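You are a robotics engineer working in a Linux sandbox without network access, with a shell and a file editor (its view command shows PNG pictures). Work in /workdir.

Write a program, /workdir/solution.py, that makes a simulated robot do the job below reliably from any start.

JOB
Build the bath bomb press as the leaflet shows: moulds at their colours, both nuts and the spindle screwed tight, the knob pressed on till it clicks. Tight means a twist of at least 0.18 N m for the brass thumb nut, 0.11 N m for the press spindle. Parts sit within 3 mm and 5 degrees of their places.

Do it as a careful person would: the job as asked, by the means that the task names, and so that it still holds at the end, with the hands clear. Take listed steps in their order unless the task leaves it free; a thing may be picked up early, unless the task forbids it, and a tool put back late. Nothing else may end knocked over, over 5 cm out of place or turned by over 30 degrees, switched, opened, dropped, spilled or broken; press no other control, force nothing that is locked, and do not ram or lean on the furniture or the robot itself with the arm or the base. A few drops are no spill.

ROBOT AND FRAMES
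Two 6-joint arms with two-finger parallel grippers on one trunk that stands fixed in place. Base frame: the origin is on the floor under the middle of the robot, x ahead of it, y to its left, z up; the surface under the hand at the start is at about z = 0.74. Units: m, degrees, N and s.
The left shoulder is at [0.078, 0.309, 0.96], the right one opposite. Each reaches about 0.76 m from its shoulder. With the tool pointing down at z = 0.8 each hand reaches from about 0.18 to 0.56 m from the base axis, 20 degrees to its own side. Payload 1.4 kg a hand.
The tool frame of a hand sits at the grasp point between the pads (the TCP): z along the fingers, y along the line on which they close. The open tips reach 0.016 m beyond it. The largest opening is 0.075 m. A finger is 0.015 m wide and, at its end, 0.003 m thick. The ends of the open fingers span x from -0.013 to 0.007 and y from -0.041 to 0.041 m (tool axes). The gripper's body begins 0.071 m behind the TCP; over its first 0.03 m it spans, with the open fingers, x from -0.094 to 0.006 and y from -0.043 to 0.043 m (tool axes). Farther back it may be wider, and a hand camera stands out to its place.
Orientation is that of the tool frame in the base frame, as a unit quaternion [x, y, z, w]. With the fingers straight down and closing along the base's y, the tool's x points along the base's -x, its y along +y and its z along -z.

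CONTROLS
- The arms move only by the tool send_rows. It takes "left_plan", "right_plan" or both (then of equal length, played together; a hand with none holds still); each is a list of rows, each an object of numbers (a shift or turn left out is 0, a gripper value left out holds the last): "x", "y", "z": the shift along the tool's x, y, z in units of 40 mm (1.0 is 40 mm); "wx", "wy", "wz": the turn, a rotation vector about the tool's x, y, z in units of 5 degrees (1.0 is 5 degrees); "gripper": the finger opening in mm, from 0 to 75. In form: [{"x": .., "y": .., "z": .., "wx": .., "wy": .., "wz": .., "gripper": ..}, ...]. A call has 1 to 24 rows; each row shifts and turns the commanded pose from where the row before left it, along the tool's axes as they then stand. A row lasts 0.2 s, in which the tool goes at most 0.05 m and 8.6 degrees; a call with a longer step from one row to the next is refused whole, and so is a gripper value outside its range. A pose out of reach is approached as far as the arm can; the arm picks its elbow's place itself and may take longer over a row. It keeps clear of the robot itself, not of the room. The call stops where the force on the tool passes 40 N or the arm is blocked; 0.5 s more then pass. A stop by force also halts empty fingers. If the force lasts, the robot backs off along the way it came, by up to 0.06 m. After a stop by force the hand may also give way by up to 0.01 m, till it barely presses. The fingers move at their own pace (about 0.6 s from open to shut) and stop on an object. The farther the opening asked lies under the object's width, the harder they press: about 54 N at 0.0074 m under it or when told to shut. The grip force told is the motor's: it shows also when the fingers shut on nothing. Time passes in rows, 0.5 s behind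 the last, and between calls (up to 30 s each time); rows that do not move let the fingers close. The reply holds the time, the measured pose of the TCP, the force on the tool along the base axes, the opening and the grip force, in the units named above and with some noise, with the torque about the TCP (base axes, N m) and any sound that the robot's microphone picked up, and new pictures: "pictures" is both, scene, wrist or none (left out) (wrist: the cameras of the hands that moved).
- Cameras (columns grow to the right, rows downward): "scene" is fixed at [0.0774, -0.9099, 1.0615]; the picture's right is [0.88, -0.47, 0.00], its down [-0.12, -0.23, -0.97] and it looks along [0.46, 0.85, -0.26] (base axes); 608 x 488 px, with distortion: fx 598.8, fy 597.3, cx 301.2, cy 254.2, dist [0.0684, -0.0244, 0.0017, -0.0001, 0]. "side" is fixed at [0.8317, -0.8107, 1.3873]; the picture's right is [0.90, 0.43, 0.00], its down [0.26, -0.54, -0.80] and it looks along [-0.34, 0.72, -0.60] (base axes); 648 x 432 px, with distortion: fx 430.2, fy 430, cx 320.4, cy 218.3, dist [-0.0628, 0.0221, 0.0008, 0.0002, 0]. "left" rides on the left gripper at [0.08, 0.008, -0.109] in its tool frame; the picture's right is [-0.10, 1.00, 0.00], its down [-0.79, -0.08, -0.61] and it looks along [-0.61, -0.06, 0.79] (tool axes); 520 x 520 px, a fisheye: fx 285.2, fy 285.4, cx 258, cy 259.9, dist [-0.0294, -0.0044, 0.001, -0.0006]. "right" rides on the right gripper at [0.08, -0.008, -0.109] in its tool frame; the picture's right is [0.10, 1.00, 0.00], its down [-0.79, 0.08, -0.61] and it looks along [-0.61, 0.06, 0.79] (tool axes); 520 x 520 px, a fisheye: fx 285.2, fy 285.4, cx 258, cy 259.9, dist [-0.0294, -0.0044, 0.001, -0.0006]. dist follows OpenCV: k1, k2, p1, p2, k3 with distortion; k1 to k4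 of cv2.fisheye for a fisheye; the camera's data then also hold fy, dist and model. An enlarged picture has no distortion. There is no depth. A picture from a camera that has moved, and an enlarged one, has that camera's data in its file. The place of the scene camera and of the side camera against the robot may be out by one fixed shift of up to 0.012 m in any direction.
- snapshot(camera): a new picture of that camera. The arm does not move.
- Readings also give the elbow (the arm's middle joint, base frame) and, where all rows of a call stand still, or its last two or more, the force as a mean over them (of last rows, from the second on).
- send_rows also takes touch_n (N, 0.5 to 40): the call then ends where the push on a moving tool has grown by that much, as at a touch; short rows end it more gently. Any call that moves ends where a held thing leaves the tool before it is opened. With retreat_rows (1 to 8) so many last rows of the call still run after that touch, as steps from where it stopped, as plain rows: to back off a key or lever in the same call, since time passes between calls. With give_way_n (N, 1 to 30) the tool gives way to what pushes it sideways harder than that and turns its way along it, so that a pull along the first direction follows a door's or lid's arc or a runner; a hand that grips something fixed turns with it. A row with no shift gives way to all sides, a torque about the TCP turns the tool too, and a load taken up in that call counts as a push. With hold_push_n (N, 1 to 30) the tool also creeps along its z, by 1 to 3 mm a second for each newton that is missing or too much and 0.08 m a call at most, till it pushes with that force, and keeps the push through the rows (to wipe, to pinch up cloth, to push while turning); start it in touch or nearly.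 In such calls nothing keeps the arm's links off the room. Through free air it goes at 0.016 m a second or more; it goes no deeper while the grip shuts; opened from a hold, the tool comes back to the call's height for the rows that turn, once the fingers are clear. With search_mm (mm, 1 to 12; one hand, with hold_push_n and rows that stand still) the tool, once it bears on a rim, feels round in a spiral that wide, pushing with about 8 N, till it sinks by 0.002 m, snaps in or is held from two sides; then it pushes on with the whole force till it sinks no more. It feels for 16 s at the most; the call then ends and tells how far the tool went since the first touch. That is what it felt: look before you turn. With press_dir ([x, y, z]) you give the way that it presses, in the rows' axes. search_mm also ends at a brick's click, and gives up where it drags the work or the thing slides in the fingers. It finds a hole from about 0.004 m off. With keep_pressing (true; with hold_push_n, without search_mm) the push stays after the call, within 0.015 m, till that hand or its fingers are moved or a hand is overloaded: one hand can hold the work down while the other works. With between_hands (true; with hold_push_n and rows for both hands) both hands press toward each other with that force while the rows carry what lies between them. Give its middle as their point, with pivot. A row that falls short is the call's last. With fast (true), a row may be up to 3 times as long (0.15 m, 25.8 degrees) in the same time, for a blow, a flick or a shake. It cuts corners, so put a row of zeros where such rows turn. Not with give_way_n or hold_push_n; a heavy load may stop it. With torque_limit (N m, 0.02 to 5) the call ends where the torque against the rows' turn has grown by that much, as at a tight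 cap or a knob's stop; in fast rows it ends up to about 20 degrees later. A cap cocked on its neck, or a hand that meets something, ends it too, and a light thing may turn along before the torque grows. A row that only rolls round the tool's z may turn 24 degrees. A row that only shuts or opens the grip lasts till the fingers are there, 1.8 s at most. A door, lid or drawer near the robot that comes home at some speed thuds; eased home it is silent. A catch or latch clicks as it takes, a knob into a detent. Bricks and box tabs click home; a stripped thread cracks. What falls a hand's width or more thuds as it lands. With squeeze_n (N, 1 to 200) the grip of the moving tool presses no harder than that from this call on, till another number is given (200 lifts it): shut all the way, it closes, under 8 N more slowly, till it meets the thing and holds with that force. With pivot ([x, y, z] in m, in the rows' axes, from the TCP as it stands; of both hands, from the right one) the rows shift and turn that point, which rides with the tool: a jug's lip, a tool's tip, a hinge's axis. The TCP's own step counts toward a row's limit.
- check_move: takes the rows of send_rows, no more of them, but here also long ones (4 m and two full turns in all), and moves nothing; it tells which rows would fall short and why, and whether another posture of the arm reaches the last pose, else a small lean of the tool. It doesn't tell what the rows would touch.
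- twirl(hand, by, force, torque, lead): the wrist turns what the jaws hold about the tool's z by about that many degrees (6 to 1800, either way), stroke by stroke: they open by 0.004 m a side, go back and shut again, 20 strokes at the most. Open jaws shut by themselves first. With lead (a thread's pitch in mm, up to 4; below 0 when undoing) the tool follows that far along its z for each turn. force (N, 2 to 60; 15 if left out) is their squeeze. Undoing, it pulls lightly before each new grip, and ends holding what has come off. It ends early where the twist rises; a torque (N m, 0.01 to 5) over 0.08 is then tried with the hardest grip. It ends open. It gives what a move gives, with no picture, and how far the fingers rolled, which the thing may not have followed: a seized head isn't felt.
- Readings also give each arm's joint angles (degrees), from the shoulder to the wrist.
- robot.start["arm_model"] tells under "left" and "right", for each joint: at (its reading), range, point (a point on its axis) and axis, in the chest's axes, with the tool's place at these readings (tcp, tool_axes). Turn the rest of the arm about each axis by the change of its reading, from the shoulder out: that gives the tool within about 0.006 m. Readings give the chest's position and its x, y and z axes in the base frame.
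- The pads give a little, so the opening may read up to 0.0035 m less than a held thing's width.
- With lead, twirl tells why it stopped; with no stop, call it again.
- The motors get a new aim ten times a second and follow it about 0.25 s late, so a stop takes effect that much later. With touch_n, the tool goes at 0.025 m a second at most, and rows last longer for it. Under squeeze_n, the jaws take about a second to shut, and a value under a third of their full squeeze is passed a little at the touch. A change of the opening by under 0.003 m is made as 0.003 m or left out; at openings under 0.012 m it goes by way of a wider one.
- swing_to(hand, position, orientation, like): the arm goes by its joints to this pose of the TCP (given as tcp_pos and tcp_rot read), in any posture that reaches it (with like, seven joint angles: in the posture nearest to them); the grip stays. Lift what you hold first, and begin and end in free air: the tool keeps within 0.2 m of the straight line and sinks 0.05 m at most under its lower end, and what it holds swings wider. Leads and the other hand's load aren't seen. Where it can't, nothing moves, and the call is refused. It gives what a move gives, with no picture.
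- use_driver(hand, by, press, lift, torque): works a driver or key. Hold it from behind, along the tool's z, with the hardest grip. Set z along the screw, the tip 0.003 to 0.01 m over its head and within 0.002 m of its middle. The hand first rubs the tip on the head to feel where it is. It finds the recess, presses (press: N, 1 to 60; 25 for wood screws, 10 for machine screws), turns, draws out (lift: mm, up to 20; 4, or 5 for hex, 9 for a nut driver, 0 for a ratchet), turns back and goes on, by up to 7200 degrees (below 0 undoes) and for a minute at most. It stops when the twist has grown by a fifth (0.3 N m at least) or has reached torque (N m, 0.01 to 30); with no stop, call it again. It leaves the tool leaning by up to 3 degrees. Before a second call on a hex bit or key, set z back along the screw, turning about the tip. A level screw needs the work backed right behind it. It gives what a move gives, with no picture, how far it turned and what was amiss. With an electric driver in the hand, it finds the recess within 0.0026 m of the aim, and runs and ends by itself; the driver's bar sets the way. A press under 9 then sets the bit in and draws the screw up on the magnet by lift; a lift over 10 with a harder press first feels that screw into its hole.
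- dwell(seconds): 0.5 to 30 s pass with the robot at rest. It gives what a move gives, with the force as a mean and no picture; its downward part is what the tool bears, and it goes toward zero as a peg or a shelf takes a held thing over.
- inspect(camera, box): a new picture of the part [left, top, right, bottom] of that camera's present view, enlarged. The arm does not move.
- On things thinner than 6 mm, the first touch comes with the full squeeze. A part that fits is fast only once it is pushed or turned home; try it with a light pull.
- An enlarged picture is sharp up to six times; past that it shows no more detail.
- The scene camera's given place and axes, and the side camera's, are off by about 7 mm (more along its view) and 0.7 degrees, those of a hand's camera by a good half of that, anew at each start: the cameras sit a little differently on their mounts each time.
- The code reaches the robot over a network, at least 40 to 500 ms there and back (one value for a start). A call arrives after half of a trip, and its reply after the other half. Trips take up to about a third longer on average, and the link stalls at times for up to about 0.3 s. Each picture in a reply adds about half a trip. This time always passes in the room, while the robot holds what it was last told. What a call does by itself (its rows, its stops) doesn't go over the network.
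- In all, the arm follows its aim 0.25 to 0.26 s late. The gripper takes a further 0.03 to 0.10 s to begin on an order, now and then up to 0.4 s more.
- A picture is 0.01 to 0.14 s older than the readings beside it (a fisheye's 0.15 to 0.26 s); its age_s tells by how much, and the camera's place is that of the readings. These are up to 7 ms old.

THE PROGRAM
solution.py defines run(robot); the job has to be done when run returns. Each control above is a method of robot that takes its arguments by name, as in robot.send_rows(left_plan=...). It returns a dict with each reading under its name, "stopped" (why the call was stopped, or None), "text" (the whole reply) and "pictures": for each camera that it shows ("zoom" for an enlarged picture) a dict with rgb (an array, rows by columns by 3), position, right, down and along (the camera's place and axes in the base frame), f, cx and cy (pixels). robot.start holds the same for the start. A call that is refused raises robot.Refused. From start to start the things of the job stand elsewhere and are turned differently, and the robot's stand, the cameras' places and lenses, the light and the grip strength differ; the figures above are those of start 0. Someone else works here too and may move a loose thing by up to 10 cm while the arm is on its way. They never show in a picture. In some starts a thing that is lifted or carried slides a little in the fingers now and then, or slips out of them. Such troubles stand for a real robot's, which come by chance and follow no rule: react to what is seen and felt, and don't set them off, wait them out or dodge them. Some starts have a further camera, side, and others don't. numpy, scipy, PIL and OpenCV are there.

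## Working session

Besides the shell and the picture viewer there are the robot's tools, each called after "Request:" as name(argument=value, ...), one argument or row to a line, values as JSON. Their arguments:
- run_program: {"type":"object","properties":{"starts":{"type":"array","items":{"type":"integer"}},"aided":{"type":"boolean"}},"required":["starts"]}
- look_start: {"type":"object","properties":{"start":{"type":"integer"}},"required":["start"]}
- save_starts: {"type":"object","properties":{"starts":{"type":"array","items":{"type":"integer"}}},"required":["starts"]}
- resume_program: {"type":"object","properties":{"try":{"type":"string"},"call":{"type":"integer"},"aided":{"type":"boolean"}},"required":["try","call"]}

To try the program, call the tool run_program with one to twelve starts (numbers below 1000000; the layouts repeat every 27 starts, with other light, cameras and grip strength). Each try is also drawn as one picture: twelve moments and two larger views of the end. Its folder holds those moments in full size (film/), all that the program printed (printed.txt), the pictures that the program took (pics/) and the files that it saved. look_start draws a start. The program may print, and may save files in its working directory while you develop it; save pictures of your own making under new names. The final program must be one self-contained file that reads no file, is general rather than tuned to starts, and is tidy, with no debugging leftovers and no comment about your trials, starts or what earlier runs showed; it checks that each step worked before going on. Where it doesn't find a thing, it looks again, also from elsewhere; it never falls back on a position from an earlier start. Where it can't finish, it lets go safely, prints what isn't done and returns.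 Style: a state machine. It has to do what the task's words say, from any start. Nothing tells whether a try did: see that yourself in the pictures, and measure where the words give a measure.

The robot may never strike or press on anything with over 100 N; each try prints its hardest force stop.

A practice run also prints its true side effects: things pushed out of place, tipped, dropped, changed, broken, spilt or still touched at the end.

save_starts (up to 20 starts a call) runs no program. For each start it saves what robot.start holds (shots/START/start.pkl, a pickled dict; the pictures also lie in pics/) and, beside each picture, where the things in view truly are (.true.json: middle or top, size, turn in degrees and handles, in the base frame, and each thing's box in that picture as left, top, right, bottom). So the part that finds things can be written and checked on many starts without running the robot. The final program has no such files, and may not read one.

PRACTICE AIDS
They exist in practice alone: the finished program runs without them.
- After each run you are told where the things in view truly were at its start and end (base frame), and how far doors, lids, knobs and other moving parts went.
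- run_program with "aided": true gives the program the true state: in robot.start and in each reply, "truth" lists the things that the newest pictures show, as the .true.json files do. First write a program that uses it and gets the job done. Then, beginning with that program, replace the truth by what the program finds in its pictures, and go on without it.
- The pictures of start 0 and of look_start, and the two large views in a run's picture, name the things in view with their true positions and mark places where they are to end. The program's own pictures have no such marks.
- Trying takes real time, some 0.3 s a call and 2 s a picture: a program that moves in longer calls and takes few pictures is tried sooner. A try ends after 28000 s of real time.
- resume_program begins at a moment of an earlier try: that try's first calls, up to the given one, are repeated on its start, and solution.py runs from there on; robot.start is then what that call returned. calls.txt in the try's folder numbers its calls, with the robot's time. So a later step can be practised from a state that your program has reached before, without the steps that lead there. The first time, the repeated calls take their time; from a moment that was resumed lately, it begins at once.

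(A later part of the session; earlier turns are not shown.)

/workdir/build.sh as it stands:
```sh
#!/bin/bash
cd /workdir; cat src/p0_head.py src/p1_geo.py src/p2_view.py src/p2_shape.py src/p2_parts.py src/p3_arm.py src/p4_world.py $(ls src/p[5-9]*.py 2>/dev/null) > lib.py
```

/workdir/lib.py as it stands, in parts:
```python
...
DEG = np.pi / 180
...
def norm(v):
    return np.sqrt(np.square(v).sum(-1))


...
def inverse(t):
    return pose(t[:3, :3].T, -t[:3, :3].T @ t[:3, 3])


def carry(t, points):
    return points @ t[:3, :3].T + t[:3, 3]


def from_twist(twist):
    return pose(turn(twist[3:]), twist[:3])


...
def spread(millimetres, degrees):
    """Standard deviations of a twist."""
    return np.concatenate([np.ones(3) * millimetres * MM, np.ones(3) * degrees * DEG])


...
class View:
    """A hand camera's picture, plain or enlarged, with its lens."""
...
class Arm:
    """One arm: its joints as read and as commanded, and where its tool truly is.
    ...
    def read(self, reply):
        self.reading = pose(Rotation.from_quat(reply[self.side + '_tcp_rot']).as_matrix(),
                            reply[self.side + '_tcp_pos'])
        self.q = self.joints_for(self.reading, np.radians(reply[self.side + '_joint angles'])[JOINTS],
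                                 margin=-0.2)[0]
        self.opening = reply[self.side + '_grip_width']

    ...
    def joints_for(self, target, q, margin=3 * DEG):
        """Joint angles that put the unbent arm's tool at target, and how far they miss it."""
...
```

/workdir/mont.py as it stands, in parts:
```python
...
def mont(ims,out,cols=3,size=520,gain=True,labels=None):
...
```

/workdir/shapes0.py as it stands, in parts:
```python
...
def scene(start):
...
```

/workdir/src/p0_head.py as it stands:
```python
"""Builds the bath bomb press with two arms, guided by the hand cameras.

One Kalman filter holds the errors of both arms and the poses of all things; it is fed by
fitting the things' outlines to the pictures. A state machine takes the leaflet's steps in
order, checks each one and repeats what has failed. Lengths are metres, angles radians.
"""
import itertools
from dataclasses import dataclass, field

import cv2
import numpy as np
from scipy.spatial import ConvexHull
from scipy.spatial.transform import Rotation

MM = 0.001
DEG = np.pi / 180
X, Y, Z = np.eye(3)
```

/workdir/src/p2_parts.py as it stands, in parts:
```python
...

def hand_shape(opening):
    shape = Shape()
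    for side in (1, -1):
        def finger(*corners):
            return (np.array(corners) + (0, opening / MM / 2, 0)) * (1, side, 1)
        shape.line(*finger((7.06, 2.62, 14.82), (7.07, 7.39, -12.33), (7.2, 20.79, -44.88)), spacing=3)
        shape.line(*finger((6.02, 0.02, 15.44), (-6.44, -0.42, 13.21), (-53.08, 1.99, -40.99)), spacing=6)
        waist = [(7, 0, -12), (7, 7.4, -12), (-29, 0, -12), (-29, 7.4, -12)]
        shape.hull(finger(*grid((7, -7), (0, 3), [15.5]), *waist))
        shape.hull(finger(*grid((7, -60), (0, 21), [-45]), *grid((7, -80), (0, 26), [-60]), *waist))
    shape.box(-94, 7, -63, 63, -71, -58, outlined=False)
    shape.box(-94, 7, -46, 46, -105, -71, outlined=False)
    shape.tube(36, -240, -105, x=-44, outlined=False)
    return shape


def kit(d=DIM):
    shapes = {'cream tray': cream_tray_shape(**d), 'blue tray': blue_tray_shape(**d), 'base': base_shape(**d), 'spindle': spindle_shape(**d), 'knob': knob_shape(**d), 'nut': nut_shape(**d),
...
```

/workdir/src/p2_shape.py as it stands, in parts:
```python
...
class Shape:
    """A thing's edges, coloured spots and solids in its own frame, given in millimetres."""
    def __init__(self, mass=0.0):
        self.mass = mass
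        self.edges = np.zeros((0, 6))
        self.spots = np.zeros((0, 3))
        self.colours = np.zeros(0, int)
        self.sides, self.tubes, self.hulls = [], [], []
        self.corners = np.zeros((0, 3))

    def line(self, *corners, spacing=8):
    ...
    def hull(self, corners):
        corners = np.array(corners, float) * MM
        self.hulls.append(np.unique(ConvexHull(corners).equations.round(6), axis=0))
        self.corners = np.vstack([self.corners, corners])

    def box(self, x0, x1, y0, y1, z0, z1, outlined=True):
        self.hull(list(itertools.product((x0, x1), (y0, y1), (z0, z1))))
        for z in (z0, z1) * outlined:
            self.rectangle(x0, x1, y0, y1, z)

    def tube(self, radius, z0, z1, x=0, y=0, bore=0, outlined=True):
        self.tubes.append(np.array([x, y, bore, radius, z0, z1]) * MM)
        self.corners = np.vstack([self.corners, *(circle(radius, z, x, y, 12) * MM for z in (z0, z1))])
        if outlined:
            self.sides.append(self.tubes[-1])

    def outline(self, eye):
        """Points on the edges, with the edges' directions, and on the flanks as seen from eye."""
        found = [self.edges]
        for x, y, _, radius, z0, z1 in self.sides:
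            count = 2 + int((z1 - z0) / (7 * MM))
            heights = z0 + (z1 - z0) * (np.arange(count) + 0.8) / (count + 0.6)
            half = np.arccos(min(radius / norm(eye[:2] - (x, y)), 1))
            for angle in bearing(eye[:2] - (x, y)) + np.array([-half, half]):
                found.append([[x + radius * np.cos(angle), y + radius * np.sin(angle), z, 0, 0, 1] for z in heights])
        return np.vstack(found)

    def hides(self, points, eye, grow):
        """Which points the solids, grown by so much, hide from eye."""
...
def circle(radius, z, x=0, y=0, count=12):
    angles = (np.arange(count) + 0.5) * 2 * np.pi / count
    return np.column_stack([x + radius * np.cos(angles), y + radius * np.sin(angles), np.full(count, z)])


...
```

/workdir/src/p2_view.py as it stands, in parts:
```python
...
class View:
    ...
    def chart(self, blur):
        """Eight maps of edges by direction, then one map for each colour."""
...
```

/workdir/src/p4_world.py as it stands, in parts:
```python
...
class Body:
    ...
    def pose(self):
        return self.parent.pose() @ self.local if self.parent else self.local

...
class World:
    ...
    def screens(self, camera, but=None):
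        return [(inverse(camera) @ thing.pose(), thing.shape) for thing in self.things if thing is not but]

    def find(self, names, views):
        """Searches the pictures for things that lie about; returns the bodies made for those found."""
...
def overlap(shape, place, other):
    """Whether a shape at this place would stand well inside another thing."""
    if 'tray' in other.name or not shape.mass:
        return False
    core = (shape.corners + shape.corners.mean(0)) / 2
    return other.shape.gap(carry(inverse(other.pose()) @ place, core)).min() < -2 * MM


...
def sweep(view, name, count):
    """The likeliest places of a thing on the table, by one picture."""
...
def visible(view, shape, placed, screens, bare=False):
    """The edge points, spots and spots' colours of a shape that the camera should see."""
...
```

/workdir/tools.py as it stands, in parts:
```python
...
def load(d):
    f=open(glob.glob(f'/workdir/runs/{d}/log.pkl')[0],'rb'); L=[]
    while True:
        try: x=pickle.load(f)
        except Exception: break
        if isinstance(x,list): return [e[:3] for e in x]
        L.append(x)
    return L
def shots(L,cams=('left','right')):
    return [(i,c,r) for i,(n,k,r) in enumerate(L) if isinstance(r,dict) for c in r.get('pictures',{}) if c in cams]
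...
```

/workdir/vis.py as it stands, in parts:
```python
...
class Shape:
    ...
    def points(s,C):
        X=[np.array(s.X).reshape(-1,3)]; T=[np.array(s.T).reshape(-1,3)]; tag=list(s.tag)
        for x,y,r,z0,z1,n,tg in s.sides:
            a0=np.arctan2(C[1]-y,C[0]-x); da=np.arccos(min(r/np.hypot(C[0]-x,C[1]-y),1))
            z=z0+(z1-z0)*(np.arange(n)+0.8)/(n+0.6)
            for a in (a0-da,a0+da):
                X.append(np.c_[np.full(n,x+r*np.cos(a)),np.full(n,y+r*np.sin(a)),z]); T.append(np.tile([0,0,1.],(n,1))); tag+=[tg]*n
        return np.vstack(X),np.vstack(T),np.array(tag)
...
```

```bash
cd /workdir && cat src/p4_world.py
```

```text
# ---------------------------------------------------------------- what is known

ARM_DOUBT = np.concatenate([np.array([0.7, 0.7, 0.7, 3.5, 3.5, 3.5, 0, 0.03, 0.1, 0.3, 1.0, 0]) * DEG,
                            np.array([0.05, 0.05, 0.07, 0.12, 0.12, 0.12]) * DEG, spread(18, 1.2)])
DRIFT = slice(12, 18)


class Body:
    """A thing or a camera: its pose on its parent, which is an arm, another body or the room."""

    def __init__(self, name, shape, parent, local):
        self.name, self.shape, self.parent, self.local = name, shape, parent, local
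        self.fit = None

    def pose(self):
        return self.parent.pose() @ self.local if self.parent else self.local

    def jacobian(self, size):
        result = self.parent.jacobian(size) if self.parent else np.zeros((6, size))
        result[:, self.block] += adjoint(self.pose())
        return result

    def nudge(self, step):
        self.local = self.local @ from_twist(step)


@dataclass
class Fit:
    """A thing's pose before a camera, how firmly the picture fixes it, and the share of edges found."""
    placed: np.ndarray
    firmness: np.ndarray
    pull: np.ndarray
    share: float
    colour: float
    count: int
    surprise: float

    def merit(self):
        return self.share * min(1, 0.3 + self.colour) - 0.005 * self.surprise


class World:
    """The filter over both arms, their cameras and all things."""

    def __init__(self, start):
        self.members, self.things, self.cov = [], [], np.zeros((0, 0))
        self.arms = [Arm(start, side) for side in ('left', 'right')]
        for arm in self.arms:
            picture = start['pictures'][arm.side]
            axes = Rotation.from_matrix(np.transpose([picture[key] for key in ('right', 'down', 'along')])).as_matrix()
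            self.enrol(arm, ARM_DOUBT)
            arm.camera = self.enrol(Body('camera', None, arm, inverse(arm.reading) @ pose(axes, picture['position'])),
                                    spread((3, 3, 5), 0.3))
            arm.hand = self.enrol(Body('hand', hand_shape(arm.opening), arm, pose()), np.zeros(6))

    def enrol(self, member, doubt):
        member.block = slice(len(self.cov), len(self.cov) + len(doubt))
        self.cov = np.pad(self.cov, (0, len(doubt)))
        self.members.append(member)
        self.doubt(member, doubt)
        return member

    def doubt(self, member, more):
        self.cov[member.block, member.block] += np.diag(np.square(more))

    def put(self, body, parent, local, doubt, axes=np.eye(3)):
        """Sets a pose afresh; doubt is meant along the given axes of the parent."""
        body.parent, body.local = parent, local
        self.cov[body.block] = self.cov[:, body.block] = 0
        self.loosen(body, doubt, axes)

    def loosen(self, body, doubt, axes=np.eye(3)):
        root = adjoint(pose(body.local[:3, :3].T @ axes)) * doubt
        self.cov[body.block, body.block] += root @ root.T

    def hand_over(self, body, parent):
        """Gives a body another parent and keeps all that is known of its pose."""
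        body.local, slope = self.relation(body, parent)
        body.parent = parent
        self.cov[body.block] = slope @ self.cov
        self.cov[:, body.block] = self.cov @ slope.T

    def relation(self, body, frame):
        """A body's pose in a frame, and how it changes with the filter's state."""
        place, slope = body.pose(), body.jacobian(len(self.cov))
        if frame is None:
            return place, adjoint(inverse(place)) @ slope
        return inverse(frame.pose()) @ place, adjoint(inverse(place)) @ (slope - frame.jacobian(len(self.cov)))

    def learn(self, body, frame, measured, firmness, pull=np.zeros(6)):
        """The iterated Kalman update for a measured pose of body in frame."""
        total = np.zeros(len(self.cov))
        for _ in range(5):
            placed, slope = self.relation(body, frame)
            link = self.cov @ slope.T
            gain = link @ np.linalg.inv(np.eye(6) + firmness @ slope @ link)
            step = gain @ (firmness @ (slope @ total - to_twist(inverse(measured) @ placed)) + pull) - total
            total += step
            for member in self.members:
                member.nudge(step[member.block])
            if abs(step).max() < 2e-3:
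                break
        self.cov -= gain @ firmness @ link.T
        self.cov = (self.cov + self.cov.T) / 2

    def drift(self, arm):
        """Lets the part of an arm's error that depends on its posture fade as the arm moves."""
        kept = np.exp(-norm(arm.q - arm.seen_from) / (30 * DEG) - 0.02)
        block = np.arange(len(self.cov))[arm.block][DRIFT]
        arm.errors[DRIFT] *= kept
        arm.seen_from = arm.q
        self.cov[block] *= kept
        self.cov[:, block] *= kept
        self.cov[block, block] += (1 - kept ** 2) * ARM_DOUBT[DRIFT] ** 2

    def absorb(self, view, arm):
        """Fits the fingers and every thing in view to a picture; each thing keeps its fit."""
        self.drift(arm)
        for each in self.arms:
            each.hand.shape = hand_shape(each.opening)
        view.arm, view.q = arm, arm.q
        view.screens = [(inverse(arm.camera.pose()) @ each.hand.pose(), each.hand.shape) for each in self.arms]
        if not arm.held:
            self.match(view, arm.hand)
            view.screens[self.arms.index(arm)] = inverse(arm.camera.local), arm.hand.shape
        eye = arm.camera.pose()[:3, 3]
        for thing in sorted(self.things, key=lambda t: (norm(t.pose()[:3, 3] - eye) + 0.1) / len(t.shape.edges) ** 0.5):
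            self.match(view, thing)

    def match(self, view, body):
        camera = view.arm.camera
        placed, slope = self.relation(body, camera)
        screens = [] if body is view.arm.hand else view.screens + self.screens(camera.pose(), body)
        body.fit = fit_shape(view, body.shape, placed, slope @ self.cov @ slope.T, screens, body is view.arm.hand)
        if body.fit and body.fit.merit() > 0.4:
            self.learn(body, camera, body.fit.placed, body.fit.firmness, body.fit.pull)

    def screens(self, camera, but=None):
        return [(inverse(camera) @ thing.pose(), thing.shape) for thing in self.things if thing is not but]

    def find(self, names, views):
        """Searches the pictures for things that lie about; returns the bodies made for those found."""
        claims, found = [], []
        for view in views:
            view.eye = view.arm.pose(view.q) @ view.arm.camera.local
        for name in dict.fromkeys(names):
            leads = [lead for view in views for lead in sweep(view, name, names.count(name) + 2)]
            places = np.array([place[:3, 3] for _, place, _ in leads])
            for i in peaks(places, np.array([lead[0] for lead in leads]), 6 * MM, 3 * names.count(name) + 3, 0.4) if leads else ():
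                claims.append((*self.evidence(name, *leads[i][1:], views), name, *leads[i][1:]))
        for merit, fits, name, place, doubt in sorted(claims, key=lambda claim: -claim[0]):
            wanted = names.count(name) > sum(body.name == name for body in found)
            if merit > 0.5 and wanted and not any(overlap(SHAPES[name], place, other) for other in self.things):
                body = self.enrol(Body(name, SHAPES[name], None, place), np.zeros(6))
                self.loosen(body, doubt)
                for view, fit in fits:
                    soften = np.linalg.inv(np.eye(6) + fit.firmness * spread(1.5, 0.5) ** 2)
                    self.learn(body, None, view.eye @ fit.placed, soften @ fit.firmness, soften @ fit.pull)
                body.merit = merit
                self.things.append(body)
                found.append(body)
        return found

    def evidence(self, name, place, doubt, views):
        """How well all pictures together bear out a thing at this place, and the fits that do."""
        root = adjoint(pose(place[:3, :3].T)) * doubt
        fits = [(view, fit_shape(view, SHAPES[name], inverse(view.eye) @ place, root @ root.T,
                                 view.screens + self.screens(view.eye))) for view in views]
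        fits = [(view, fit) for view, fit in fits if fit]
        weights = np.array([fit.count / norm(fit.placed[:3, 3]) ** 3 for _, fit in fits])
        merit = weights @ [fit.merit() for _, fit in fits] / (weights.sum() + 1e-9)
        return merit, [(view, fit) for view, fit in fits if fit.merit() > 0.5]


def overlap(shape, place, other):
    """Whether a shape at this place would stand well inside another thing."""
    if 'tray' in other.name or not shape.mass:
        return False
    core = (shape.corners + shape.corners.mean(0)) / 2
    return other.shape.gap(carry(inverse(other.pose()) @ place, core)).min() < -2 * MM


def resting_poses(name):
    """The ways a thing may stand: its pose over a point of the table, with the doubt that goes with it."""
    if name in ('plate', 'bar'):
        return [(pose(turn(yaw * DEG * Z), (0, 0, TABLE + 15 * MM)), spread((3, 4, 4), (1.5, 2, 2))) for yaw in range(-8, 9, 4)]
    if 'tray' in name:
        return [(pose(turn(yaw * DEG * Z), (0, 0, TABLE)), spread((3, 3, 0.3), (0.1, 0.1, 2))) for yaw in range(-8, 9, 4)]
    if name == 'knob':
        return [(pose(turn(yaw * DEG * Z), (0, 0, TABLE + 2 * MM)), spread(3, (1, 1, 8))) for yaw in (0, 20, 40)]
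    return [(shift((0, 0, TABLE + (4 if name == 'spindle' else 2) * MM)), spread(3, (1, 1, 0)))]


def sweep(view, name, count):
    """The likeliest places of a thing on the table, by one picture."""
    shape, leads = SHAPES[name], []
    steps = grid(*[np.arange(-28, 29, 4) * MM] * 2, [0])
    tint = view.chart(2)[8 + shape.colours[0]]
    for (rest, doubt), tile in itertools.product(resting_poses(name), grid(np.arange(0.24, 0.75, 0.06), np.arange(-0.69, 0.52, 0.06), [0])):
        placed = inverse(view.eye) @ shift(tile) @ rest
        moves = np.hstack([steps @ rest[:3, :3], 0 * steps])
        pixels = view.project(carry(placed, shape.spots[::3] + moves[::2, None, :3]))
        if norm(placed[:3, 3]) > 0.42 or (view.sample(tint, pixels)[..., 0] * view.inside(pixels)).mean(1).max() < 0.25:
            continue
        edges, spots, colours = visible(view, shape, placed, view.screens)
        if len(edges) >= 0.3 * len(shape.edges) and len(spots) >= 4:
            rates = view.rate(placed, moves, edges[::1 + len(edges) // 90], spots, colours, 2)
            leads += [(rates[i], shift(tile + steps[i]) @ rest, doubt) for i in peaks(steps, rates, 10 * MM, 2, 0.8)]
    rates = np.array([lead[0] for lead in leads])
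    return [leads[i] for i in peaks(np.array([lead[1][:3, 3] for lead in leads]), rates, 6 * MM, count, 0.5)] if leads else []


def visible(view, shape, placed, screens, bare=False):
    """The edge points, spots and spots' colours of a shape that the camera should see."""
    eye = inverse(placed)[:3, 3]
    edges = shape.outline(eye)
    points = np.vstack([edges[:, :3], shape.spots])
    ahead = carry(placed, points)
    shown = view.inside(view.project(ahead)) & (ahead[:, 2] > 0.02)
    if shown.any() and not bare:
        shown &= ~shape.hides(points, eye, -0.2 * MM)
        for where, other in screens:
            local = inverse(where)
            shown[shown] = ~other.hides(carry(local, ahead[shown]), local[:3, 3], 0.8 * MM)
    return edges[shown[:len(edges)]], shape.spots[shown[len(edges):]], shape.colours[shown[len(edges):]]


def fit_shape(view, shape, placed, cov, screens, bare=False):
    """The best fit of a shape near a pose that is known to cov; None if too little of it shows."""
    cov = cov + np.diag(spread(0.1, 0.02) ** 2)
    seen = visible(view, shape, placed, screens, bare)
    if len(seen[0]) < 20:
        return None
    fits = []
    for move in likely_moves(view, placed, cov, *seen):
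        start = placed @ from_twist(move)
        if norm(move[:3]) > 3 * MM:
            seen = visible(view, shape, start, screens, bare)
        if len(seen[0]) >= 20:
            fits.append(refine(view, start, placed, cov, *seen))
    return max(fits, key=Fit.merit, default=None)


def likely_moves(view, placed, cov, edges, spots, colours):
    """A beam search, coarse to fine, along the ways in which the outline is most in doubt."""
    edges = edges[::1 + len(edges) // 130]
    root = np.linalg.cholesky(cov)
    _, pixels, ways = np.linalg.svd(view.trace(placed, edges)[2] @ root / np.sqrt(len(edges)), full_matrices=False)
    if pixels[0] < 0.8:
        return np.zeros((1, 6))
    step = 1.0
    while np.prod(2 * (3 * pixels // step) + 1) > 8000:
        step *= 2
    beam, reach = np.zeros((1, 6)), 3 * pixels // step
    while step >= 1:
        tries = (beam[:, None] + grid(*(np.arange(-n, n + 1) for n in reach)) * step / (pixels + 1e-9)).reshape(-1, 6)
        rates = view.rate(placed, tries @ ways @ root.T, edges, spots, colours, max(step / 2, 1)) * np.exp(-0.01 * norm(tries) ** 2)
        beam = tries[peaks(tries * pixels, rates, max(1.5 * step, 2.5), 8 if step > 1 else 3, 0.85)]
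        step /= 2
        reach = 1 * (2 * pixels > step)
    return beam @ ways @ root.T


def peaks(places, rates, apart, count, floor):
    """Indices of the highest rates that lie apart and reach a share of the best."""
    chosen, free = [], rates >= floor * rates.max()
    while free.any() and len(chosen) < count:
        chosen.append(np.where(free, rates, -1).argmax())
        free &= norm(places - places[chosen[-1]]) > apart
    return chosen


def refine(view, placed, expected, cov, edges, spots, colours):
    """Draws an outline onto the picture's edges."""
    prior = np.linalg.inv(cov)
    for reach in (3, 2, 1.5):
        pixels, normals, slope = view.trace(placed, edges)
        offsets, strength = view.nearest_edges(pixels, normals, reach)
        trust = np.minimum(strength / 0.5, 1) * (strength > 0.12) / (0.7 ** 2 + (0.4 * MM * norm(slope[:, :3])) ** 2)
        strayed, step = to_twist(inverse(expected) @ placed), np.zeros(6)
        for _ in range(4):
            weighted = slope.T * trust / (1 + ((offsets - slope @ step) / (0.35 * reach)) ** 2)
            step = np.linalg.solve(prior + weighted @ slope, weighted @ offsets - prior @ strayed)
        placed, offsets = placed @ from_twist(step), offsets - slope @ step
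    soften = np.linalg.inv(np.eye(6) + weighted @ slope * spread(0.12, 0.05) ** 2)
    shades = np.round(view.project(carry(placed, spots))).astype(int).clip(0, view.size - 1)
    return Fit(placed, soften @ weighted @ slope, soften @ weighted @ offsets,
               share=np.mean((strength > 0.15) * np.exp(-(offsets / 1.1) ** 4)),
               colour=view.chart(1)[8 + colours, shades[:, 1], shades[:, 0]].mean() if len(spots) else 1.0,
               count=len(edges), surprise=(strayed + step) @ prior @ (strayed + step))
```

```bash
cd /workdir && rm -f V7.pkl && cat tools.py t5.py t6.py t7.py dims.py mont.py truth.py; ls runs; du -sh runs /tmp; df -h /workdir
```

```text
import pickle,glob,cv2,numpy as np
from mont import mont
def load(d):
    f=open(glob.glob(f'/workdir/runs/{d}/log.pkl')[0],'rb'); L=[]
    while True:
        try: x=pickle.load(f)
        except Exception: break
        if isinstance(x,list): return [e[:3] for e in x]
        L.append(x)
    return L
def shots(L,cams=('left','right')):
    return [(i,c,r) for i,(n,k,r) in enumerate(L) if isinstance(r,dict) for c in r.get('pictures',{}) if c in cams]
def overlay(W,v,things=None,sc=1.5):
    import lib
    im=cv2.resize(v.rgb,None,fx=sc,fy=sc,interpolation=cv2.INTER_CUBIC); im=(255*np.clip(im/np.percentile(im,99),0,1)**0.8).astype('uint8'); cam=v.arm.camera.pose()
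    for t in things or W.things+[v.arm.hand]:
        Z=lib.inverse(cam)@t.pose(); h=t is v.arm.hand
        e=lib.visible(v,t.shape,Z,[] if h else v.screens+W.screens(cam,t),h)[0]
        col=(0,255,0) if t.fit and t.fit.merit()>0.4 else (255,0,0)
        for u in v.project(lib.carry(Z,e[:,:3])): cv2.circle(im,tuple(int(x) for x in ((u+0.5)*sc-0.5)*16),12,col,-1,cv2.LINE_AA,4)
    return im
np.set_printoptions(precision=2,suppress=True,linewidth=190)
KIND={'press base':'base','mould sleeve':'sleeve','stop tube':'tube','brass thumb nut':'nut','wide press plate':'plate','red head bar':'bar'}
def truth_poses(start):
    from truth import things
    from lib import turn,pose,Z,DEG
    O=[]
    for t in things(start%27):
        k=KIND.get(t['name'],t['name']); R=turn(Z*(t['yaw']+90)*DEG) if k in('base','plate','bar') else np.eye(3)
        p=np.array([*t['centre'][:2],t['foot_top_z'][0]])
        if k=='base': p+=R@[0.0055,0,0.019]
        O.append((k,pose(R,p)))
    return sorted(O,key=lambda o:o[0]!='base')
def replay_truth(d,extra=()):
    """views with camera poses in the true frame"""
    import lib
    L=load(d); W=lib.World(L[0][2]); V=[]
    for k,T in truth_poses(int(d.split('start')[1])):
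        W.things.append(W.enrol(lib.Body(k,lib.SHAPES[k],None,T),lib.spread((0.4,0.4,0.15),(0.05,0.05,0.3 if k in('base','plate','bar') else 0))))
    last=L[0][2]
    for i,(n,k,r) in enumerate(L):
        if 'left_tcp_pos' in r: last=r
        for c,p in r.get('pictures',{}).items():
            side=k.get('camera') if c=='zoom' else c
            if side not in('left','right') or i==0: continue
            for a in W.arms: a.read(last)
            v=lib.View(p); a=W.arms[side=='right']; W.absorb(v,a); v.eye=a.camera.pose(); v.i=i; v.fits=[(t,t.fit) for t in W.things if t.fit]; V.append(v)
    return W,V
def rays(v,uv):
    d=(np.asarray(uv,float)-v.centre)/v.focal
    if v.fisheye is None: return np.concatenate([d,np.ones_like(d[...,:1])],-1)
    r=np.linalg.norm(d,axis=-1,keepdims=True)+1e-9; t=r.copy()
    for _ in range(6): t=r/np.polyval([*v.fisheye[::-1],1],t*t)
    return np.concatenate([d/r*np.sin(t),np.cos(t)],-1)
def hit(v,uv,val,ax=2):
    d=rays(v,uv)@v.eye[:3,:3].T; o=v.eye[:3,3]; return o+d*((val-o[ax])/d[...,ax])[...,None]
def ortho(v,x0,x1,y0,y1,z,res=0.0005):
    import lib
    g=np.stack(np.meshgrid(np.arange(x1,x0,-res),np.arange(y1,y0,-res),indexing='ij'),-1); P=np.dstack([g,np.full(g.shape[:2],z)])
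    u=v.project(lib.carry(lib.inverse(v.eye),P)).astype('float32'); return cv2.remap(v.rgb,u[...,0],u[...,1],cv2.INTER_CUBIC)
from lib import *
from tools import *
import sys,time
NAMES=[c+k for c in POCKETS for k in(' lower mould',' upper mould')]+['sleeve']*3+['tube']*2+['nut']*2+['plate','bar','spindle','knob']
for d in sorted(glob.glob('runs/009*')):
    if sys.argv[1:] and d[-2:] not in sys.argv: continue
    L=load(d[5:]); W=World(L[0][2]); t0=time.time(); V=[]
    base=W.enrol(Body('base',SHAPES['base'],None,shift((0.47,-0.08,0.759))@pose(turn(Z*np.pi*(d[-2:]=='51')))),spread((15,45,0.1),(0.05,0.05,4))); W.things.append(base)
    for i,c,r in shots(L):
        if i==0: continue
        for a in W.arms: a.read(r)
        v=View(r['pictures'][c]); a=W.arms[c=='right']; W.absorb(v,a); V.append(v)
    F=W.find(NAMES,V); F+=W.find(['cream tray','blue tray'],V)
    T=truth_poses(int(d[-2:])); G=T[0][1]@inverse(base.local); out=[]
    for b in F:
        p=(G@b.local)[:3,3]; c=[t[:3,3] for k,t in T if k==b.name]
        e=min([p-x for x in c],key=norm) if c else p
        if norm(e)>0.004 or b.merit<0.65: out.append('%s %.2f %s'%(b.name[:10],b.merit,(e*1000).round().astype(int)))
    print(d[-2:],'%.0fs'%(time.time()-t0),len(F),'; '.join(out))
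from dims import *
ims=[]
for st in (27,28,29,41,46,51):
    W,V=pickle.load(open(f'/tmp/WV{st}.pkl','rb')); V=[v for v in V if v.arm.side=='right']
    for v in V: v.eye=v.eye
    out=[]
    for v in V:
        for r,p,db in sweep(v,'spindle',2):
            if p[1,3]<-0.25: m,f=W.evidence('spindle',p,db,V); out.append((m,v.i,r,p[:2,3]*1000,['%.2f/%.2f'%(x.share,x.colour) for _,x in f]))
    for o in sorted(out,key=lambda o:-o[0])[:2]: print(st,'%.2f %d %.2f'%o[:3],*o[3:])
    v=V[3]; ims.append(np.vstack([cv2.resize(v.rgb[20:200,60:420],None,fx=1.45,fy=1.45),cv2.resize((v.chart(1)[8+COLOURS.index('steel')][20:200,60:420,None].repeat(3,2)*255).astype('uint8'),None,fx=1.45,fy=1.45)]))
mont(ims,'v/a.png',3,520,gain=False)
from lib import *
from tools import *
st=pickle.load(open('shots/0/start.pkl','rb')); a=Arm(st,'right')
for nm,x,z in (('plate',0.59,0.775),('bar',0.657,0.778),('bar1',0.696,0.775)):
  for y in (-0.17,-0.07,-0.02):
    o=[]
    for h in (90,-90):
        for t in (-20,0,10,20,30,40,50):
            m='--'
            for l in range(0,50,2):
                if a.solve(pose(aimed(h*DEG,t*DEG,np.sign(h)*-l*DEG),(x,y,z))) is not None: m='%2d'%l; break
            o.append(m)
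        o.append('|')
    print(nm,y,*o)
print(aimed(90*DEG,0,-20*DEG)[:,2])
from lib import *
from tools import *
def fitdims(D,names,items,build,reaches=(3,2,1.5,1,0.7,0.7),psig=spread((2,2,0.1),(0,0,5))+1e-6):
    """items: [kind,pose,views]; reach in mm"""
    D=dict(D); D0=dict(D); P0=[it[1] for it in items]
    for reach in reaches:
        n=len(names); N=n+6*len(items); H=np.zeros((N,N)); b=np.zeros(N); S=build(D); Sd=[build({**D,k:D[k]+0.002}) for k in names]; R=[]
        for j,(k,T,views) in enumerate(items):
            idx=np.r_[:n,n+6*j:n+6*j+6]
            for v in views:
                Zp=inverse(v.eye)@T; eye=inverse(Zp)[:3,3]; E=S[k].outline(eye); vis=visible(v,S[k],Zp,v.screens+getattr(v,'others',{}).get(j,[]))[0]
                ok=(abs(E[:,None,:3]-vis[None,:,:3]).sum(2)<1e-9).any(1)
                if ok.sum()<10: continue
                px,nr,G=v.trace(Zp,E[ok]); sc=v.focal[0]/norm(Zp[:3,3])*MM; rp=max(1.5,reach*sc); off,st=v.nearest_edges(px,nr,rp)
                W=np.minimum(st/0.4,1)*(st>0.08)/(1+(off/(0.35*rp))**2)/(0.5**2+(0.15*sc)**2); J=np.zeros((len(px),n+6)); J[:,n:]=G
                for a,s in enumerate(Sd):
                    E2=s[k].outline(eye)
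                    if len(E2)==len(E): J[:,a]=((v.project(carry(Zp,E2[ok,:3]))-px)*nr).sum(1)/0.002
                H[np.ix_(idx,idx)]+=J.T@(J*W[:,None]); b[idx]+=J.T@(W*off); R.append(off[st>0.08]/sc)
            q=idx[n:]; H[q,q]+=1/psig**2; b[q]-=to_twist(inverse(P0[j])@T)/psig**2
        H[np.arange(n),np.arange(n)]+=0.25; b[:n]-=0.25*np.array([D[k]-D0[k] for k in names]); d=np.linalg.solve(H,b)
        for a,k in enumerate(names): D[k]+=d[a]
        for j,it in enumerate(items): it[1]=it[1]@from_twist(d[n+6*j:n+6*j+6])
    print('med mm %.2f'%np.median(abs(np.concatenate(R))),{k:round(float(D[k]),2) for k in names})
    return D
def show(v,S,T,sc=1):
    im=cv2.resize(v.rgb,None,fx=sc,fy=sc,interpolation=cv2.INTER_CUBIC); Zp=inverse(v.eye)@T
    for u in v.project(carry(Zp,visible(v,S,Zp,v.screens)[0][:,:3])): cv2.circle(im,tuple(int(x) for x in ((u+0.5)*sc-0.5)*16),20,(255,0,0),-1,cv2.LINE_AA,4)
    return im
import cv2,numpy as np,sys
def mont(ims,out,cols=3,size=520,gain=True,labels=None):
    o=[]
    for i,im in enumerate(ims):
        h,w=im.shape[:2]; s=size/max(h,w)
        im=cv2.resize(im,(int(w*s),int(h*s)),interpolation=cv2.INTER_AREA if s<1 else cv2.INTER_CUBIC)
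        if gain: im=(255*np.clip(im/max(np.percentile(im,99),1)*0.95,0,1)**0.8).astype('uint8')
        t=np.zeros((size,size,3),'uint8'); t[:im.shape[0],:im.shape[1]]=im
        cv2.putText(t,str(labels[i] if labels else i),(5,20),0,0.6,(255,255,0),2); o.append(t)
    while len(o)%cols: o.append(np.zeros_like(o[0]))
    m=np.vstack([np.hstack(o[i:i+cols]) for i in range(0,len(o),cols)])
    cv2.imwrite(out,m[...,::-1])
import json,glob
def things(s):
    th={}
    for f in glob.glob(f'/workdir/shots/{s}/pics/*.true.json'):
        for t in json.load(open(f))['things']:
            th[(t['name'],tuple(t['centre']))]=t
    return [th[k] for k in sorted(th)]
003_start0
004_start0
005_start0
005_start13
006_start0
006_start1
006_start2
006_start3
006_start4
007_start0
008_start0
009_start27
009_start28
009_start29
009_start32
009_start33
009_start36
009_start41
009_start43
009_start46
009_start49
009_start51
009_start52
518M	runs
565M	/tmp
Filesystem      Size  Used Avail Use% Mounted on
/dev/vda        252G  2.6G   79G   4% /du: cannot read directory '/tmp/bash_tool_44bddcab-069e-4af7-8d12-ec02f815f76f': Permission denied
```

View /workdir/start0/pics/000_side.png

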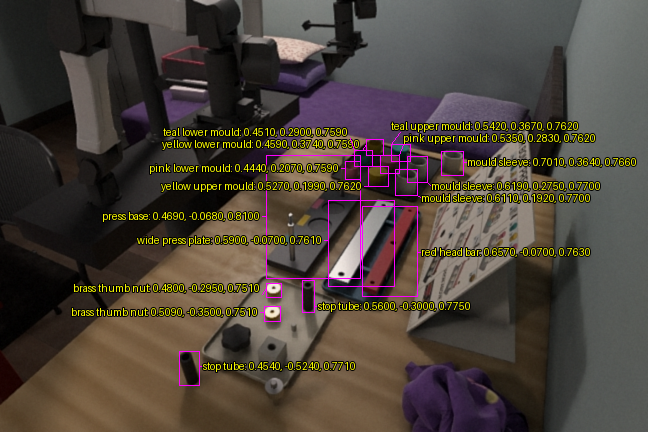

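View /workdir/start0/pics/000_scene.png

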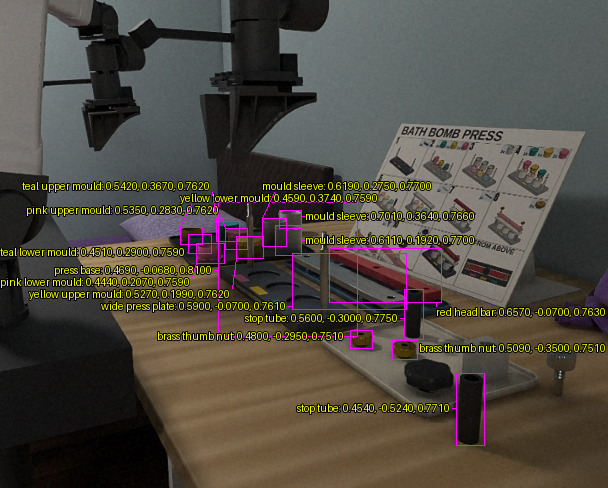

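```bash
cd /workdir && export OMP_NUM_THREADS=1 && cat > t8.py <<'E'
from lib import *
from tools import *
for d in sorted(glob.glob('runs/009*'))[:7]:
    L=load(d[5:]); 
    for s in ('left','right'):
        a=Arm(L[0][2],s); C=a.reading.copy(); aim=a.q.copy(); R=[]; sg=np.zeros(6)
        for n,k,r in L[1:]:
            if s+'_plan' not in k: continue
            for row in k[s+'_plan']:
                C=C@from_twist(np.array([row.get(x,0) for x in('x','y','z','wx','wy','wz')])*spread(40,5))
                q=a.joints_for(C,aim,-0.2)[0]; sg=np.clip(sg+(q-aim)/(0.4*DEG),-1,1); aim=q
            a.read(r)
            if 'pictures' in k: R.append((sg.copy(),(aim-a.q)/DEG))
        S=np.array([x[0] for x in R]); E=np.array([x[1] for x in R]); o=[]
        for j in range(6):
            A=np.c_[np.ones(len(S)),S[:,j]]; c=np.linalg.lstsq(A,E[:,j],rcond=None)[0]; o.append('%5.2f %4.2f (%.2f)'%(*c,np.std(E[:,j]-A@c)))
        print(d[-2:],s[0],' | '.join(o))
print(L[1][2].keys()); print(np.degrees(a.limits).T, np.degrees(a.rest)); print(a.points, a.axes)
E
python3 t8.py
```

```text
27 l -0.04 0.11 (0.10) |  0.01 0.36 (0.25) | -0.13 0.30 (0.23) | -0.00 0.19 (0.21) |  0.05 0.20 (0.08) | -0.01 0.16 (0.21)
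27 r -0.06 0.08 (0.03) |  0.04 0.16 (0.23) | -0.08 0.28 (0.26) |  0.10 0.20 (0.17) | -0.05 0.12 (0.06) |  0.01 0.13 (0.16)
28 l  0.01 0.08 (0.05) | -0.06 0.33 (0.10) | -0.03 0.17 (0.16) | -0.14 0.20 (0.19) | -0.07 0.21 (0.17) | -0.01 0.13 (0.04)
28 r  0.05 0.09 (0.04) | -0.02 0.38 (0.11) | -0.12 0.23 (0.12) |  0.04 0.19 (0.12) |  0.08 0.09 (0.08) | -0.07 0.13 (0.15)
29 l  0.00 0.18 (0.11) |  0.02 0.24 (0.26) | -0.11 0.11 (0.41) | -0.05 0.12 (0.32) |  0.02 0.11 (0.14) | -0.02 0.26 (0.14)
29 r -0.04 0.16 (0.04) | -0.09 0.37 (0.18) | -0.03 0.33 (0.27) |  0.00 0.34 (0.18) | -0.01 0.18 (0.10) |  0.00 0.21 (0.04)
32 l  0.02 0.13 (0.09) |  0.03 0.37 (0.21) | -0.03 0.31 (0.19) | -0.12 0.31 (0.14) | -0.02 0.33 (0.13) |  0.05 0.23 (0.17)
32 r -0.06 0.17 (0.07) |  0.02 0.23 (0.15) | -0.09 0.19 (0.25) |  0.01 0.13 (0.21) | -0.10 0.14 (0.07) | -0.02 0.16 (0.06)
33 l -0.03 0.14 (0.09) |  0.06 0.32 (0.13) | -0.18 0.25 (0.22) |  0.13 0.19 (0.12) | -0.06 0.10 (0.18) |  0.00 0.15 (0.14)
33 r  0.04 0.13 (0.08) | -0.13 0.41 (0.16) |  0.02 0.29 (0.41) |  0.03 0.40 (0.21) |  0.01 0.12 (0.10) | -0.02 0.16 (0.14)
36 l -0.09 0.17 (0.09) | -0.07 0.09 (0.31) |  0.16 -0.07 (0.41) | -0.23 0.13 (0.22) | -0.06 0.14 (0.16) | -0.16 0.24 (0.16)
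36 r  0.01 0.08 (0.10) |  0.05 0.28 (0.34) | -0.19 0.22 (0.68) |  0.15 0.25 (0.46) |  0.12 0.18 (0.17) |  0.04 0.09 (0.12)
41 l  0.04 0.14 (0.09) | -0.24 0.31 (0.27) |  0.39 0.35 (0.37) | -0.28 0.21 (0.31) |  0.10 0.18 (0.21) | -0.01 0.15 (0.10)
41 r -0.01 0.14 (0.09) |  0.11 0.28 (0.16) | -0.24 0.22 (0.20) |  0.11 0.19 (0.15) |  0.11 0.13 (0.15) |  0.05 0.16 (0.12)
dict_keys(['stopped', 'text', 'clock', 'left_tcp_pos', 'left_tcp_rot', 'left_contact_force', 'left_mean force', 'left_ft_torque', 'left_grip_width', 'left_gripper_force', 'left_joint angles', 'left_elbow', 'right_tcp_pos', 'right_tcp_rot', 'right_contact_force', 'right_mean force', 'right_ft_torque', 'right_grip_width', 'right_gripper_force', 'right_joint angles', 'right_elbow', "right joints allow a turn about the tool's z of", 'chest position', 'chest axes', 'pictures'])
[[-148.  -88.    2.  -88.    2. -118.]
 [ 173.  118.  175.   88.  178.  118.]] [18.69 16.51 88.55 74.2  89.57 18.77]
[[ 0.06 -0.3   0.92]
 [ 0.08 -0.29  0.96]
 [ 0.15 -0.27  1.21]
 [ 0.39 -0.19  1.21]
 [ 0.43 -0.18  1.13]
 [ 0.39 -0.19  1.1 ]] [[ 0.    0.    1.  ]
 [-0.32  0.95  0.  ]
 [-0.32  0.95  0.  ]
 [-0.32  0.95  0.  ]
 [-0.95 -0.32 -0.01]
 [ 0.01  0.01 -1.  ]]
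```

```bash
cd /workdir && python3 -c "
import cv2
im=cv2.imread('start0/pics/000_scene.png'); import glob
f=sorted(glob.glob('shots/0/pics/*scene.png'))[0]; im=cv2.imread(f)
c=cv2.resize(im[0:200,20:360],None,fx=3,fy=3,interpolation=cv2.INTER_CUBIC); c=(255*(c/160.).clip(0,1)**0.7).astype('uint8'); cv2.imwrite('v/a.png',c)"
```

```text
(no output)
```

View /workdir/v/a.png

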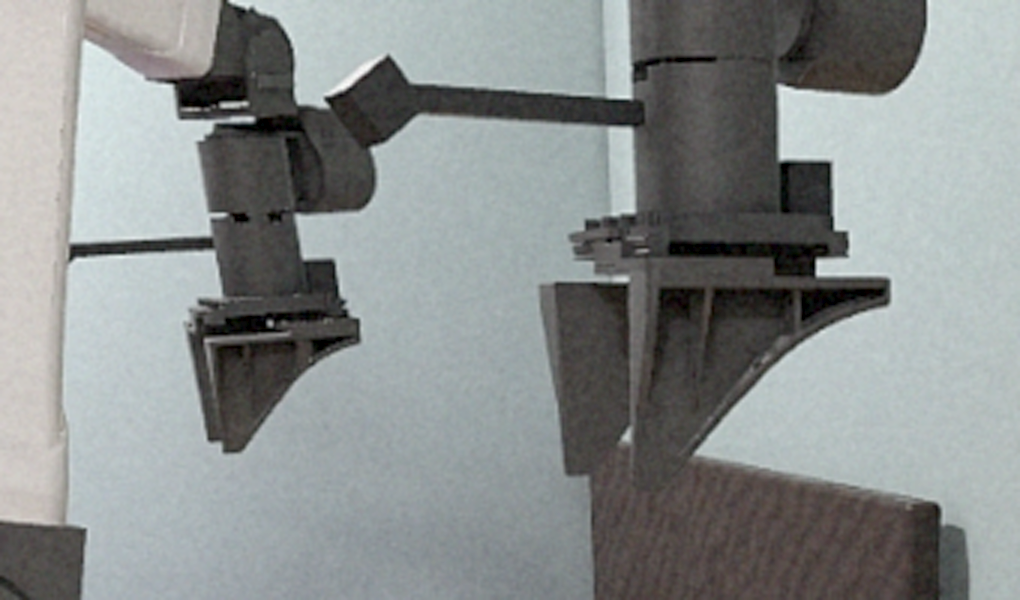

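```bash
cd /workdir && python3 - <<'E'
import re
def sub(f,a,b,n=1):
    s=open(f).read(); assert a in s,(f,a); open(f,'w').write(s.replace(a,b) if n==0 else s.replace(a,b,n))
sub('src/p0_head.py','import itertools\nfrom dataclasses import dataclass, field\n','import itertools\nfrom dataclasses import dataclass\nfrom functools import cached_property, lru_cache\n')
f='src/p2_shape.py'
sub(f,"        self.corners = np.zeros((0, 3))\n","        self.cloud = np.zeros((0, 3))\n")
sub(f,"""        corners = np.array(corners, float) * MM
        self.hulls.append(np.unique(ConvexHull(corners).equations.round(6), axis=0))
        self.corners = np.vstack([self.corners, corners])
""","""        hull = ConvexHull(np.array(corners, float) * MM)
        self.hulls.append(np.unique(hull.equations.round(6), axis=0))
        for face, others in enumerate(hull.neighbors):
            for k, other in enumerate(others):
                if other > face and hull.equations[face, :3] @ hull.equations[other, :3] < 0.98:
                    a, b = hull.points[np.delete(hull.simplices[face], k)]
                    self.cloud = np.vstack([self.cloud, np.linspace(a, b, 2 + int(norm(b - a) / (12 * MM)))])
""")
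sub(f,"""        self.corners = np.vstack([self.corners, *(circle(radius, z, x, y, 12) * MM for z in (z0, z1))])
""","""        rings = [circle(radius, z, x, y, 6 + int(radius / 3)) for z in np.linspace(z0, z1, 2 + int((z1 - z0) / 15))]
        self.cloud = np.vstack([self.cloud, np.vstack(rings) * MM])
""")
sub(f,"    def outline(self, eye):","""    @cached_property
    def middle(self):
        return (self.cloud.min(0) + self.cloud.max(0)) / 2

    @cached_property
    def radius(self):
        return norm(self.cloud - self.middle).max()

    def outline(self, eye):""")
f='src/p2_parts.py'
sub(f,"def hand_shape(opening):\n    shape = Shape()\n","@lru_cache(200)\ndef hand_shape(opening, with_camera=True):\n    shape = Shape()\n")
sub(f,"""    shape.tube(36, -240, -105, x=-44, outlined=False)
""","""    shape.tube(36, -240, -105, x=-44, outlined=False)
    if with_camera:
        shape.box(69, 107, -23, 23, -139, -100, outlined=False)
        shape.box(-15, 69, -14, 14, -127, -113, outlined=False)
""")
f='src/p4_world.py'
sub(f,"each.hand.shape = hand_shape(each.opening)","each.hand.shape = hand_shape(each.opening, each is not arm)")
sub(f,"core = (shape.corners + shape.corners.mean(0)) / 2","core = (shape.cloud + shape.middle) / 2")
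sub(f,"""        for where, other in screens:
            local = inverse(where)
            shown[shown] = ~other.hides(carry(local, ahead[shown]), local[:3, 3], 0.8 * MM)
""","""        sight = carry(placed, shape.middle)
        for where, other in screens:
            middle = carry(where, other.middle)
            along = np.clip(middle @ sight / (sight @ sight), 0, 1)
            if norm(middle - along * sight) < other.radius + along * shape.radius + 5 * MM:
                local = inverse(where)
                shown[shown] = ~other.hides(carry(local, ahead[shown]), local[:3, 3], 0.8 * MM)
""")
sub(f,"""            leads = [lead for view in views for lead in sweep(view, name, names.count(name) + 2)]
""","""            leads = [lead for view in views for lead in sweep(view, name, names.count(name) + 2, self)]
""")
sub(f,"def sweep(view, name, count):","def sweep(view, name, count, world):")
sub(f,"    tint = view.chart(2)[8 + shape.colours[0]]\n","    tint = view.chart(2)[8 + shape.colours[0]]\n    screens = view.screens + world.screens(view.eye)\n")
sub(f,"visible(view, shape, placed, view.screens)\n        if len(edges) >= 0.3","visible(view, shape, placed, screens)\n        if len(edges) >= 0.3")
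sub(f,"""    rates = np.array([lead[0] for lead in leads])
    return""","""    leads = sorted(leads, key=lambda lead: -lead[0])[:10 * count]
    leads = [lead for lead in leads if not any(overlap(shape, lead[1], other) for other in world.things)]
    rates = np.array([lead[0] for lead in leads])
    return""")
sub(f,"""    if 'tray' in other.name or not shape.mass:
        return False
""","""    if 'tray' in other.name or not shape.mass or norm((place - other.pose())[:3, 3]) > 2 * (shape.radius + other.shape.radius):
        return False
""")
sub('t5.py',"'plate','bar','spindle','knob']","'plate','bar','knob']")
sub('t5.py',"F+=W.find(['cream tray','blue tray'],V)","F+=W.find(['cream tray','blue tray'],V); F+=W.find(['spindle'],V)")
E
./build.sh; export OMP_NUM_THREADS=1; (python3 t5.py 27 28 29 32 33 36 > /tmp/o1 2>&1 & python3 t5.py 41 43 46 49 51 52 > /tmp/o2 2>&1; wait); cat /tmp/o1 /tmp/o2
```

```text
27 35s 18 sleeve 0.75 [-2  2  3]; knob 0.62 [ 482 -429  742]; cream tray 0.89 [ 519 -370  740]; blue tray 0.81 [611 -71 740]
28 32s 18 knob 0.65 [ 481 -481  743]; bar 0.54 [-6  1 15]; cream tray 0.90 [ 520 -421  740]; blue tray 0.81 [ 617 -121  740]
29 34s 18 bar 0.86 [ 2 -1 10]; sleeve 0.77 [-1  2  3]; knob 0.59 [ 471 -507  740]; cream tray 0.88 [ 520 -370  740]; blue tray 0.74 [616 -69 740]
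32 34s 19 teal upper 0.79 [-4  2 -1]; tube 0.78 [ 4  0 -1]; knob 0.59 [ 483 -529  745]; cream tray 0.89 [ 521 -470  740]; blue tray 0.82 [ 617 -169  740]; spindle 0.76 [ 596 -551  743]
33 34s 19 knob 0.63 [ 482 -380  742]; cream tray 0.91 [ 520 -320  740]; blue tray 0.85 [613 -19 740]; spindle 0.81 [ 586 -419  742]
36 35s 18 knob 0.60 [ 467 -511  739]; cream tray 0.86 [ 517 -371  740]; blue tray 0.78 [618 -65 740]; spindle 0.73 [ 551 -491  740]
41 36s 18 knob 0.61 [ 499 -535  737]; blue tray 0.84 [611 -71 740]; cream tray 0.70 [ 519 -370  740]
43 31s 18 knob 0.62 [ 482 -430  742]; cream tray 0.87 [ 520 -371  740]; blue tray 0.60 [620 -73 740]
46 32s 18 teal upper 0.84 [-3  3 -1]; sleeve 0.84 [-3  3  0]; knob 0.53 [ 471 -505  743]; blue tray 0.76 [ 610 -124  740]; cream tray 0.65 [ 512 -446  740]
49 34s 19 yellow upp 0.88 [ 2 -2 -5]; pink upper 0.83 [ 3 -3 -6]; sleeve 0.81 [ 3 -5 -7]; sleeve 0.80 [ 1 -4 -3]; yellow low 0.77 [ 2 -5 -5]; pink lower 0.77 [ 1 -2 -5]; teal lower 0.74 [ 2 -2 -5]; teal upper 0.71 [ 2 -6 -7]; sleeve 0.67 [-3 -7 -3]; knob 0.64 [ 475 -557  743]; cream tray 0.90 [ 519 -472  740]; blue tray 0.77 [ 619 -170  740]; spindle 0.74 [ 495 -620  740]
51 35s 19 pink upper 0.90 [ 3  2 -2]; bar 0.87 [ 2 -1 -4]; teal upper 0.80 [3 3 1]; tube 0.75 [-3 -1 -3]; knob 0.59 [ 456 -463  742]; cream tray 0.85 [ 517 -370  740]; blue tray 0.66 [627 -70 739]; spindle 0.51 [ 716 -146  743]
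52 34s 19 sleeve 0.87 [ 3 -2 -2]; pink upper 0.83 [ 3  0 -2]; teal upper 0.80 [ 3  0 -3]; knob 0.64 [ 476 -609  741]; cream tray 0.84 [ 517 -471  740]; blue tray 0.81 [ 611 -169  740]; spindle 0.81 [ 576 -572  744]
```

```bash
cd /workdir && export OMP_NUM_THREADS=1 && cat > t6.py <<'E'
from lib import *
from tools import *
ims=[]
for st in (27,28,29,41,43,46,51,33):
    L=load('009_start%d'%st); S=[(i,r) for i,c,r in shots(L) if c=='right']
    for k in (4,5,6):
        v=View(S[k][1]['pictures']['right']); ims.append(v.rgb[10:270,130:390])
mont(ims,'v/a.png',6,300)
E
python3 t6.py
```

```text
(no output)
```

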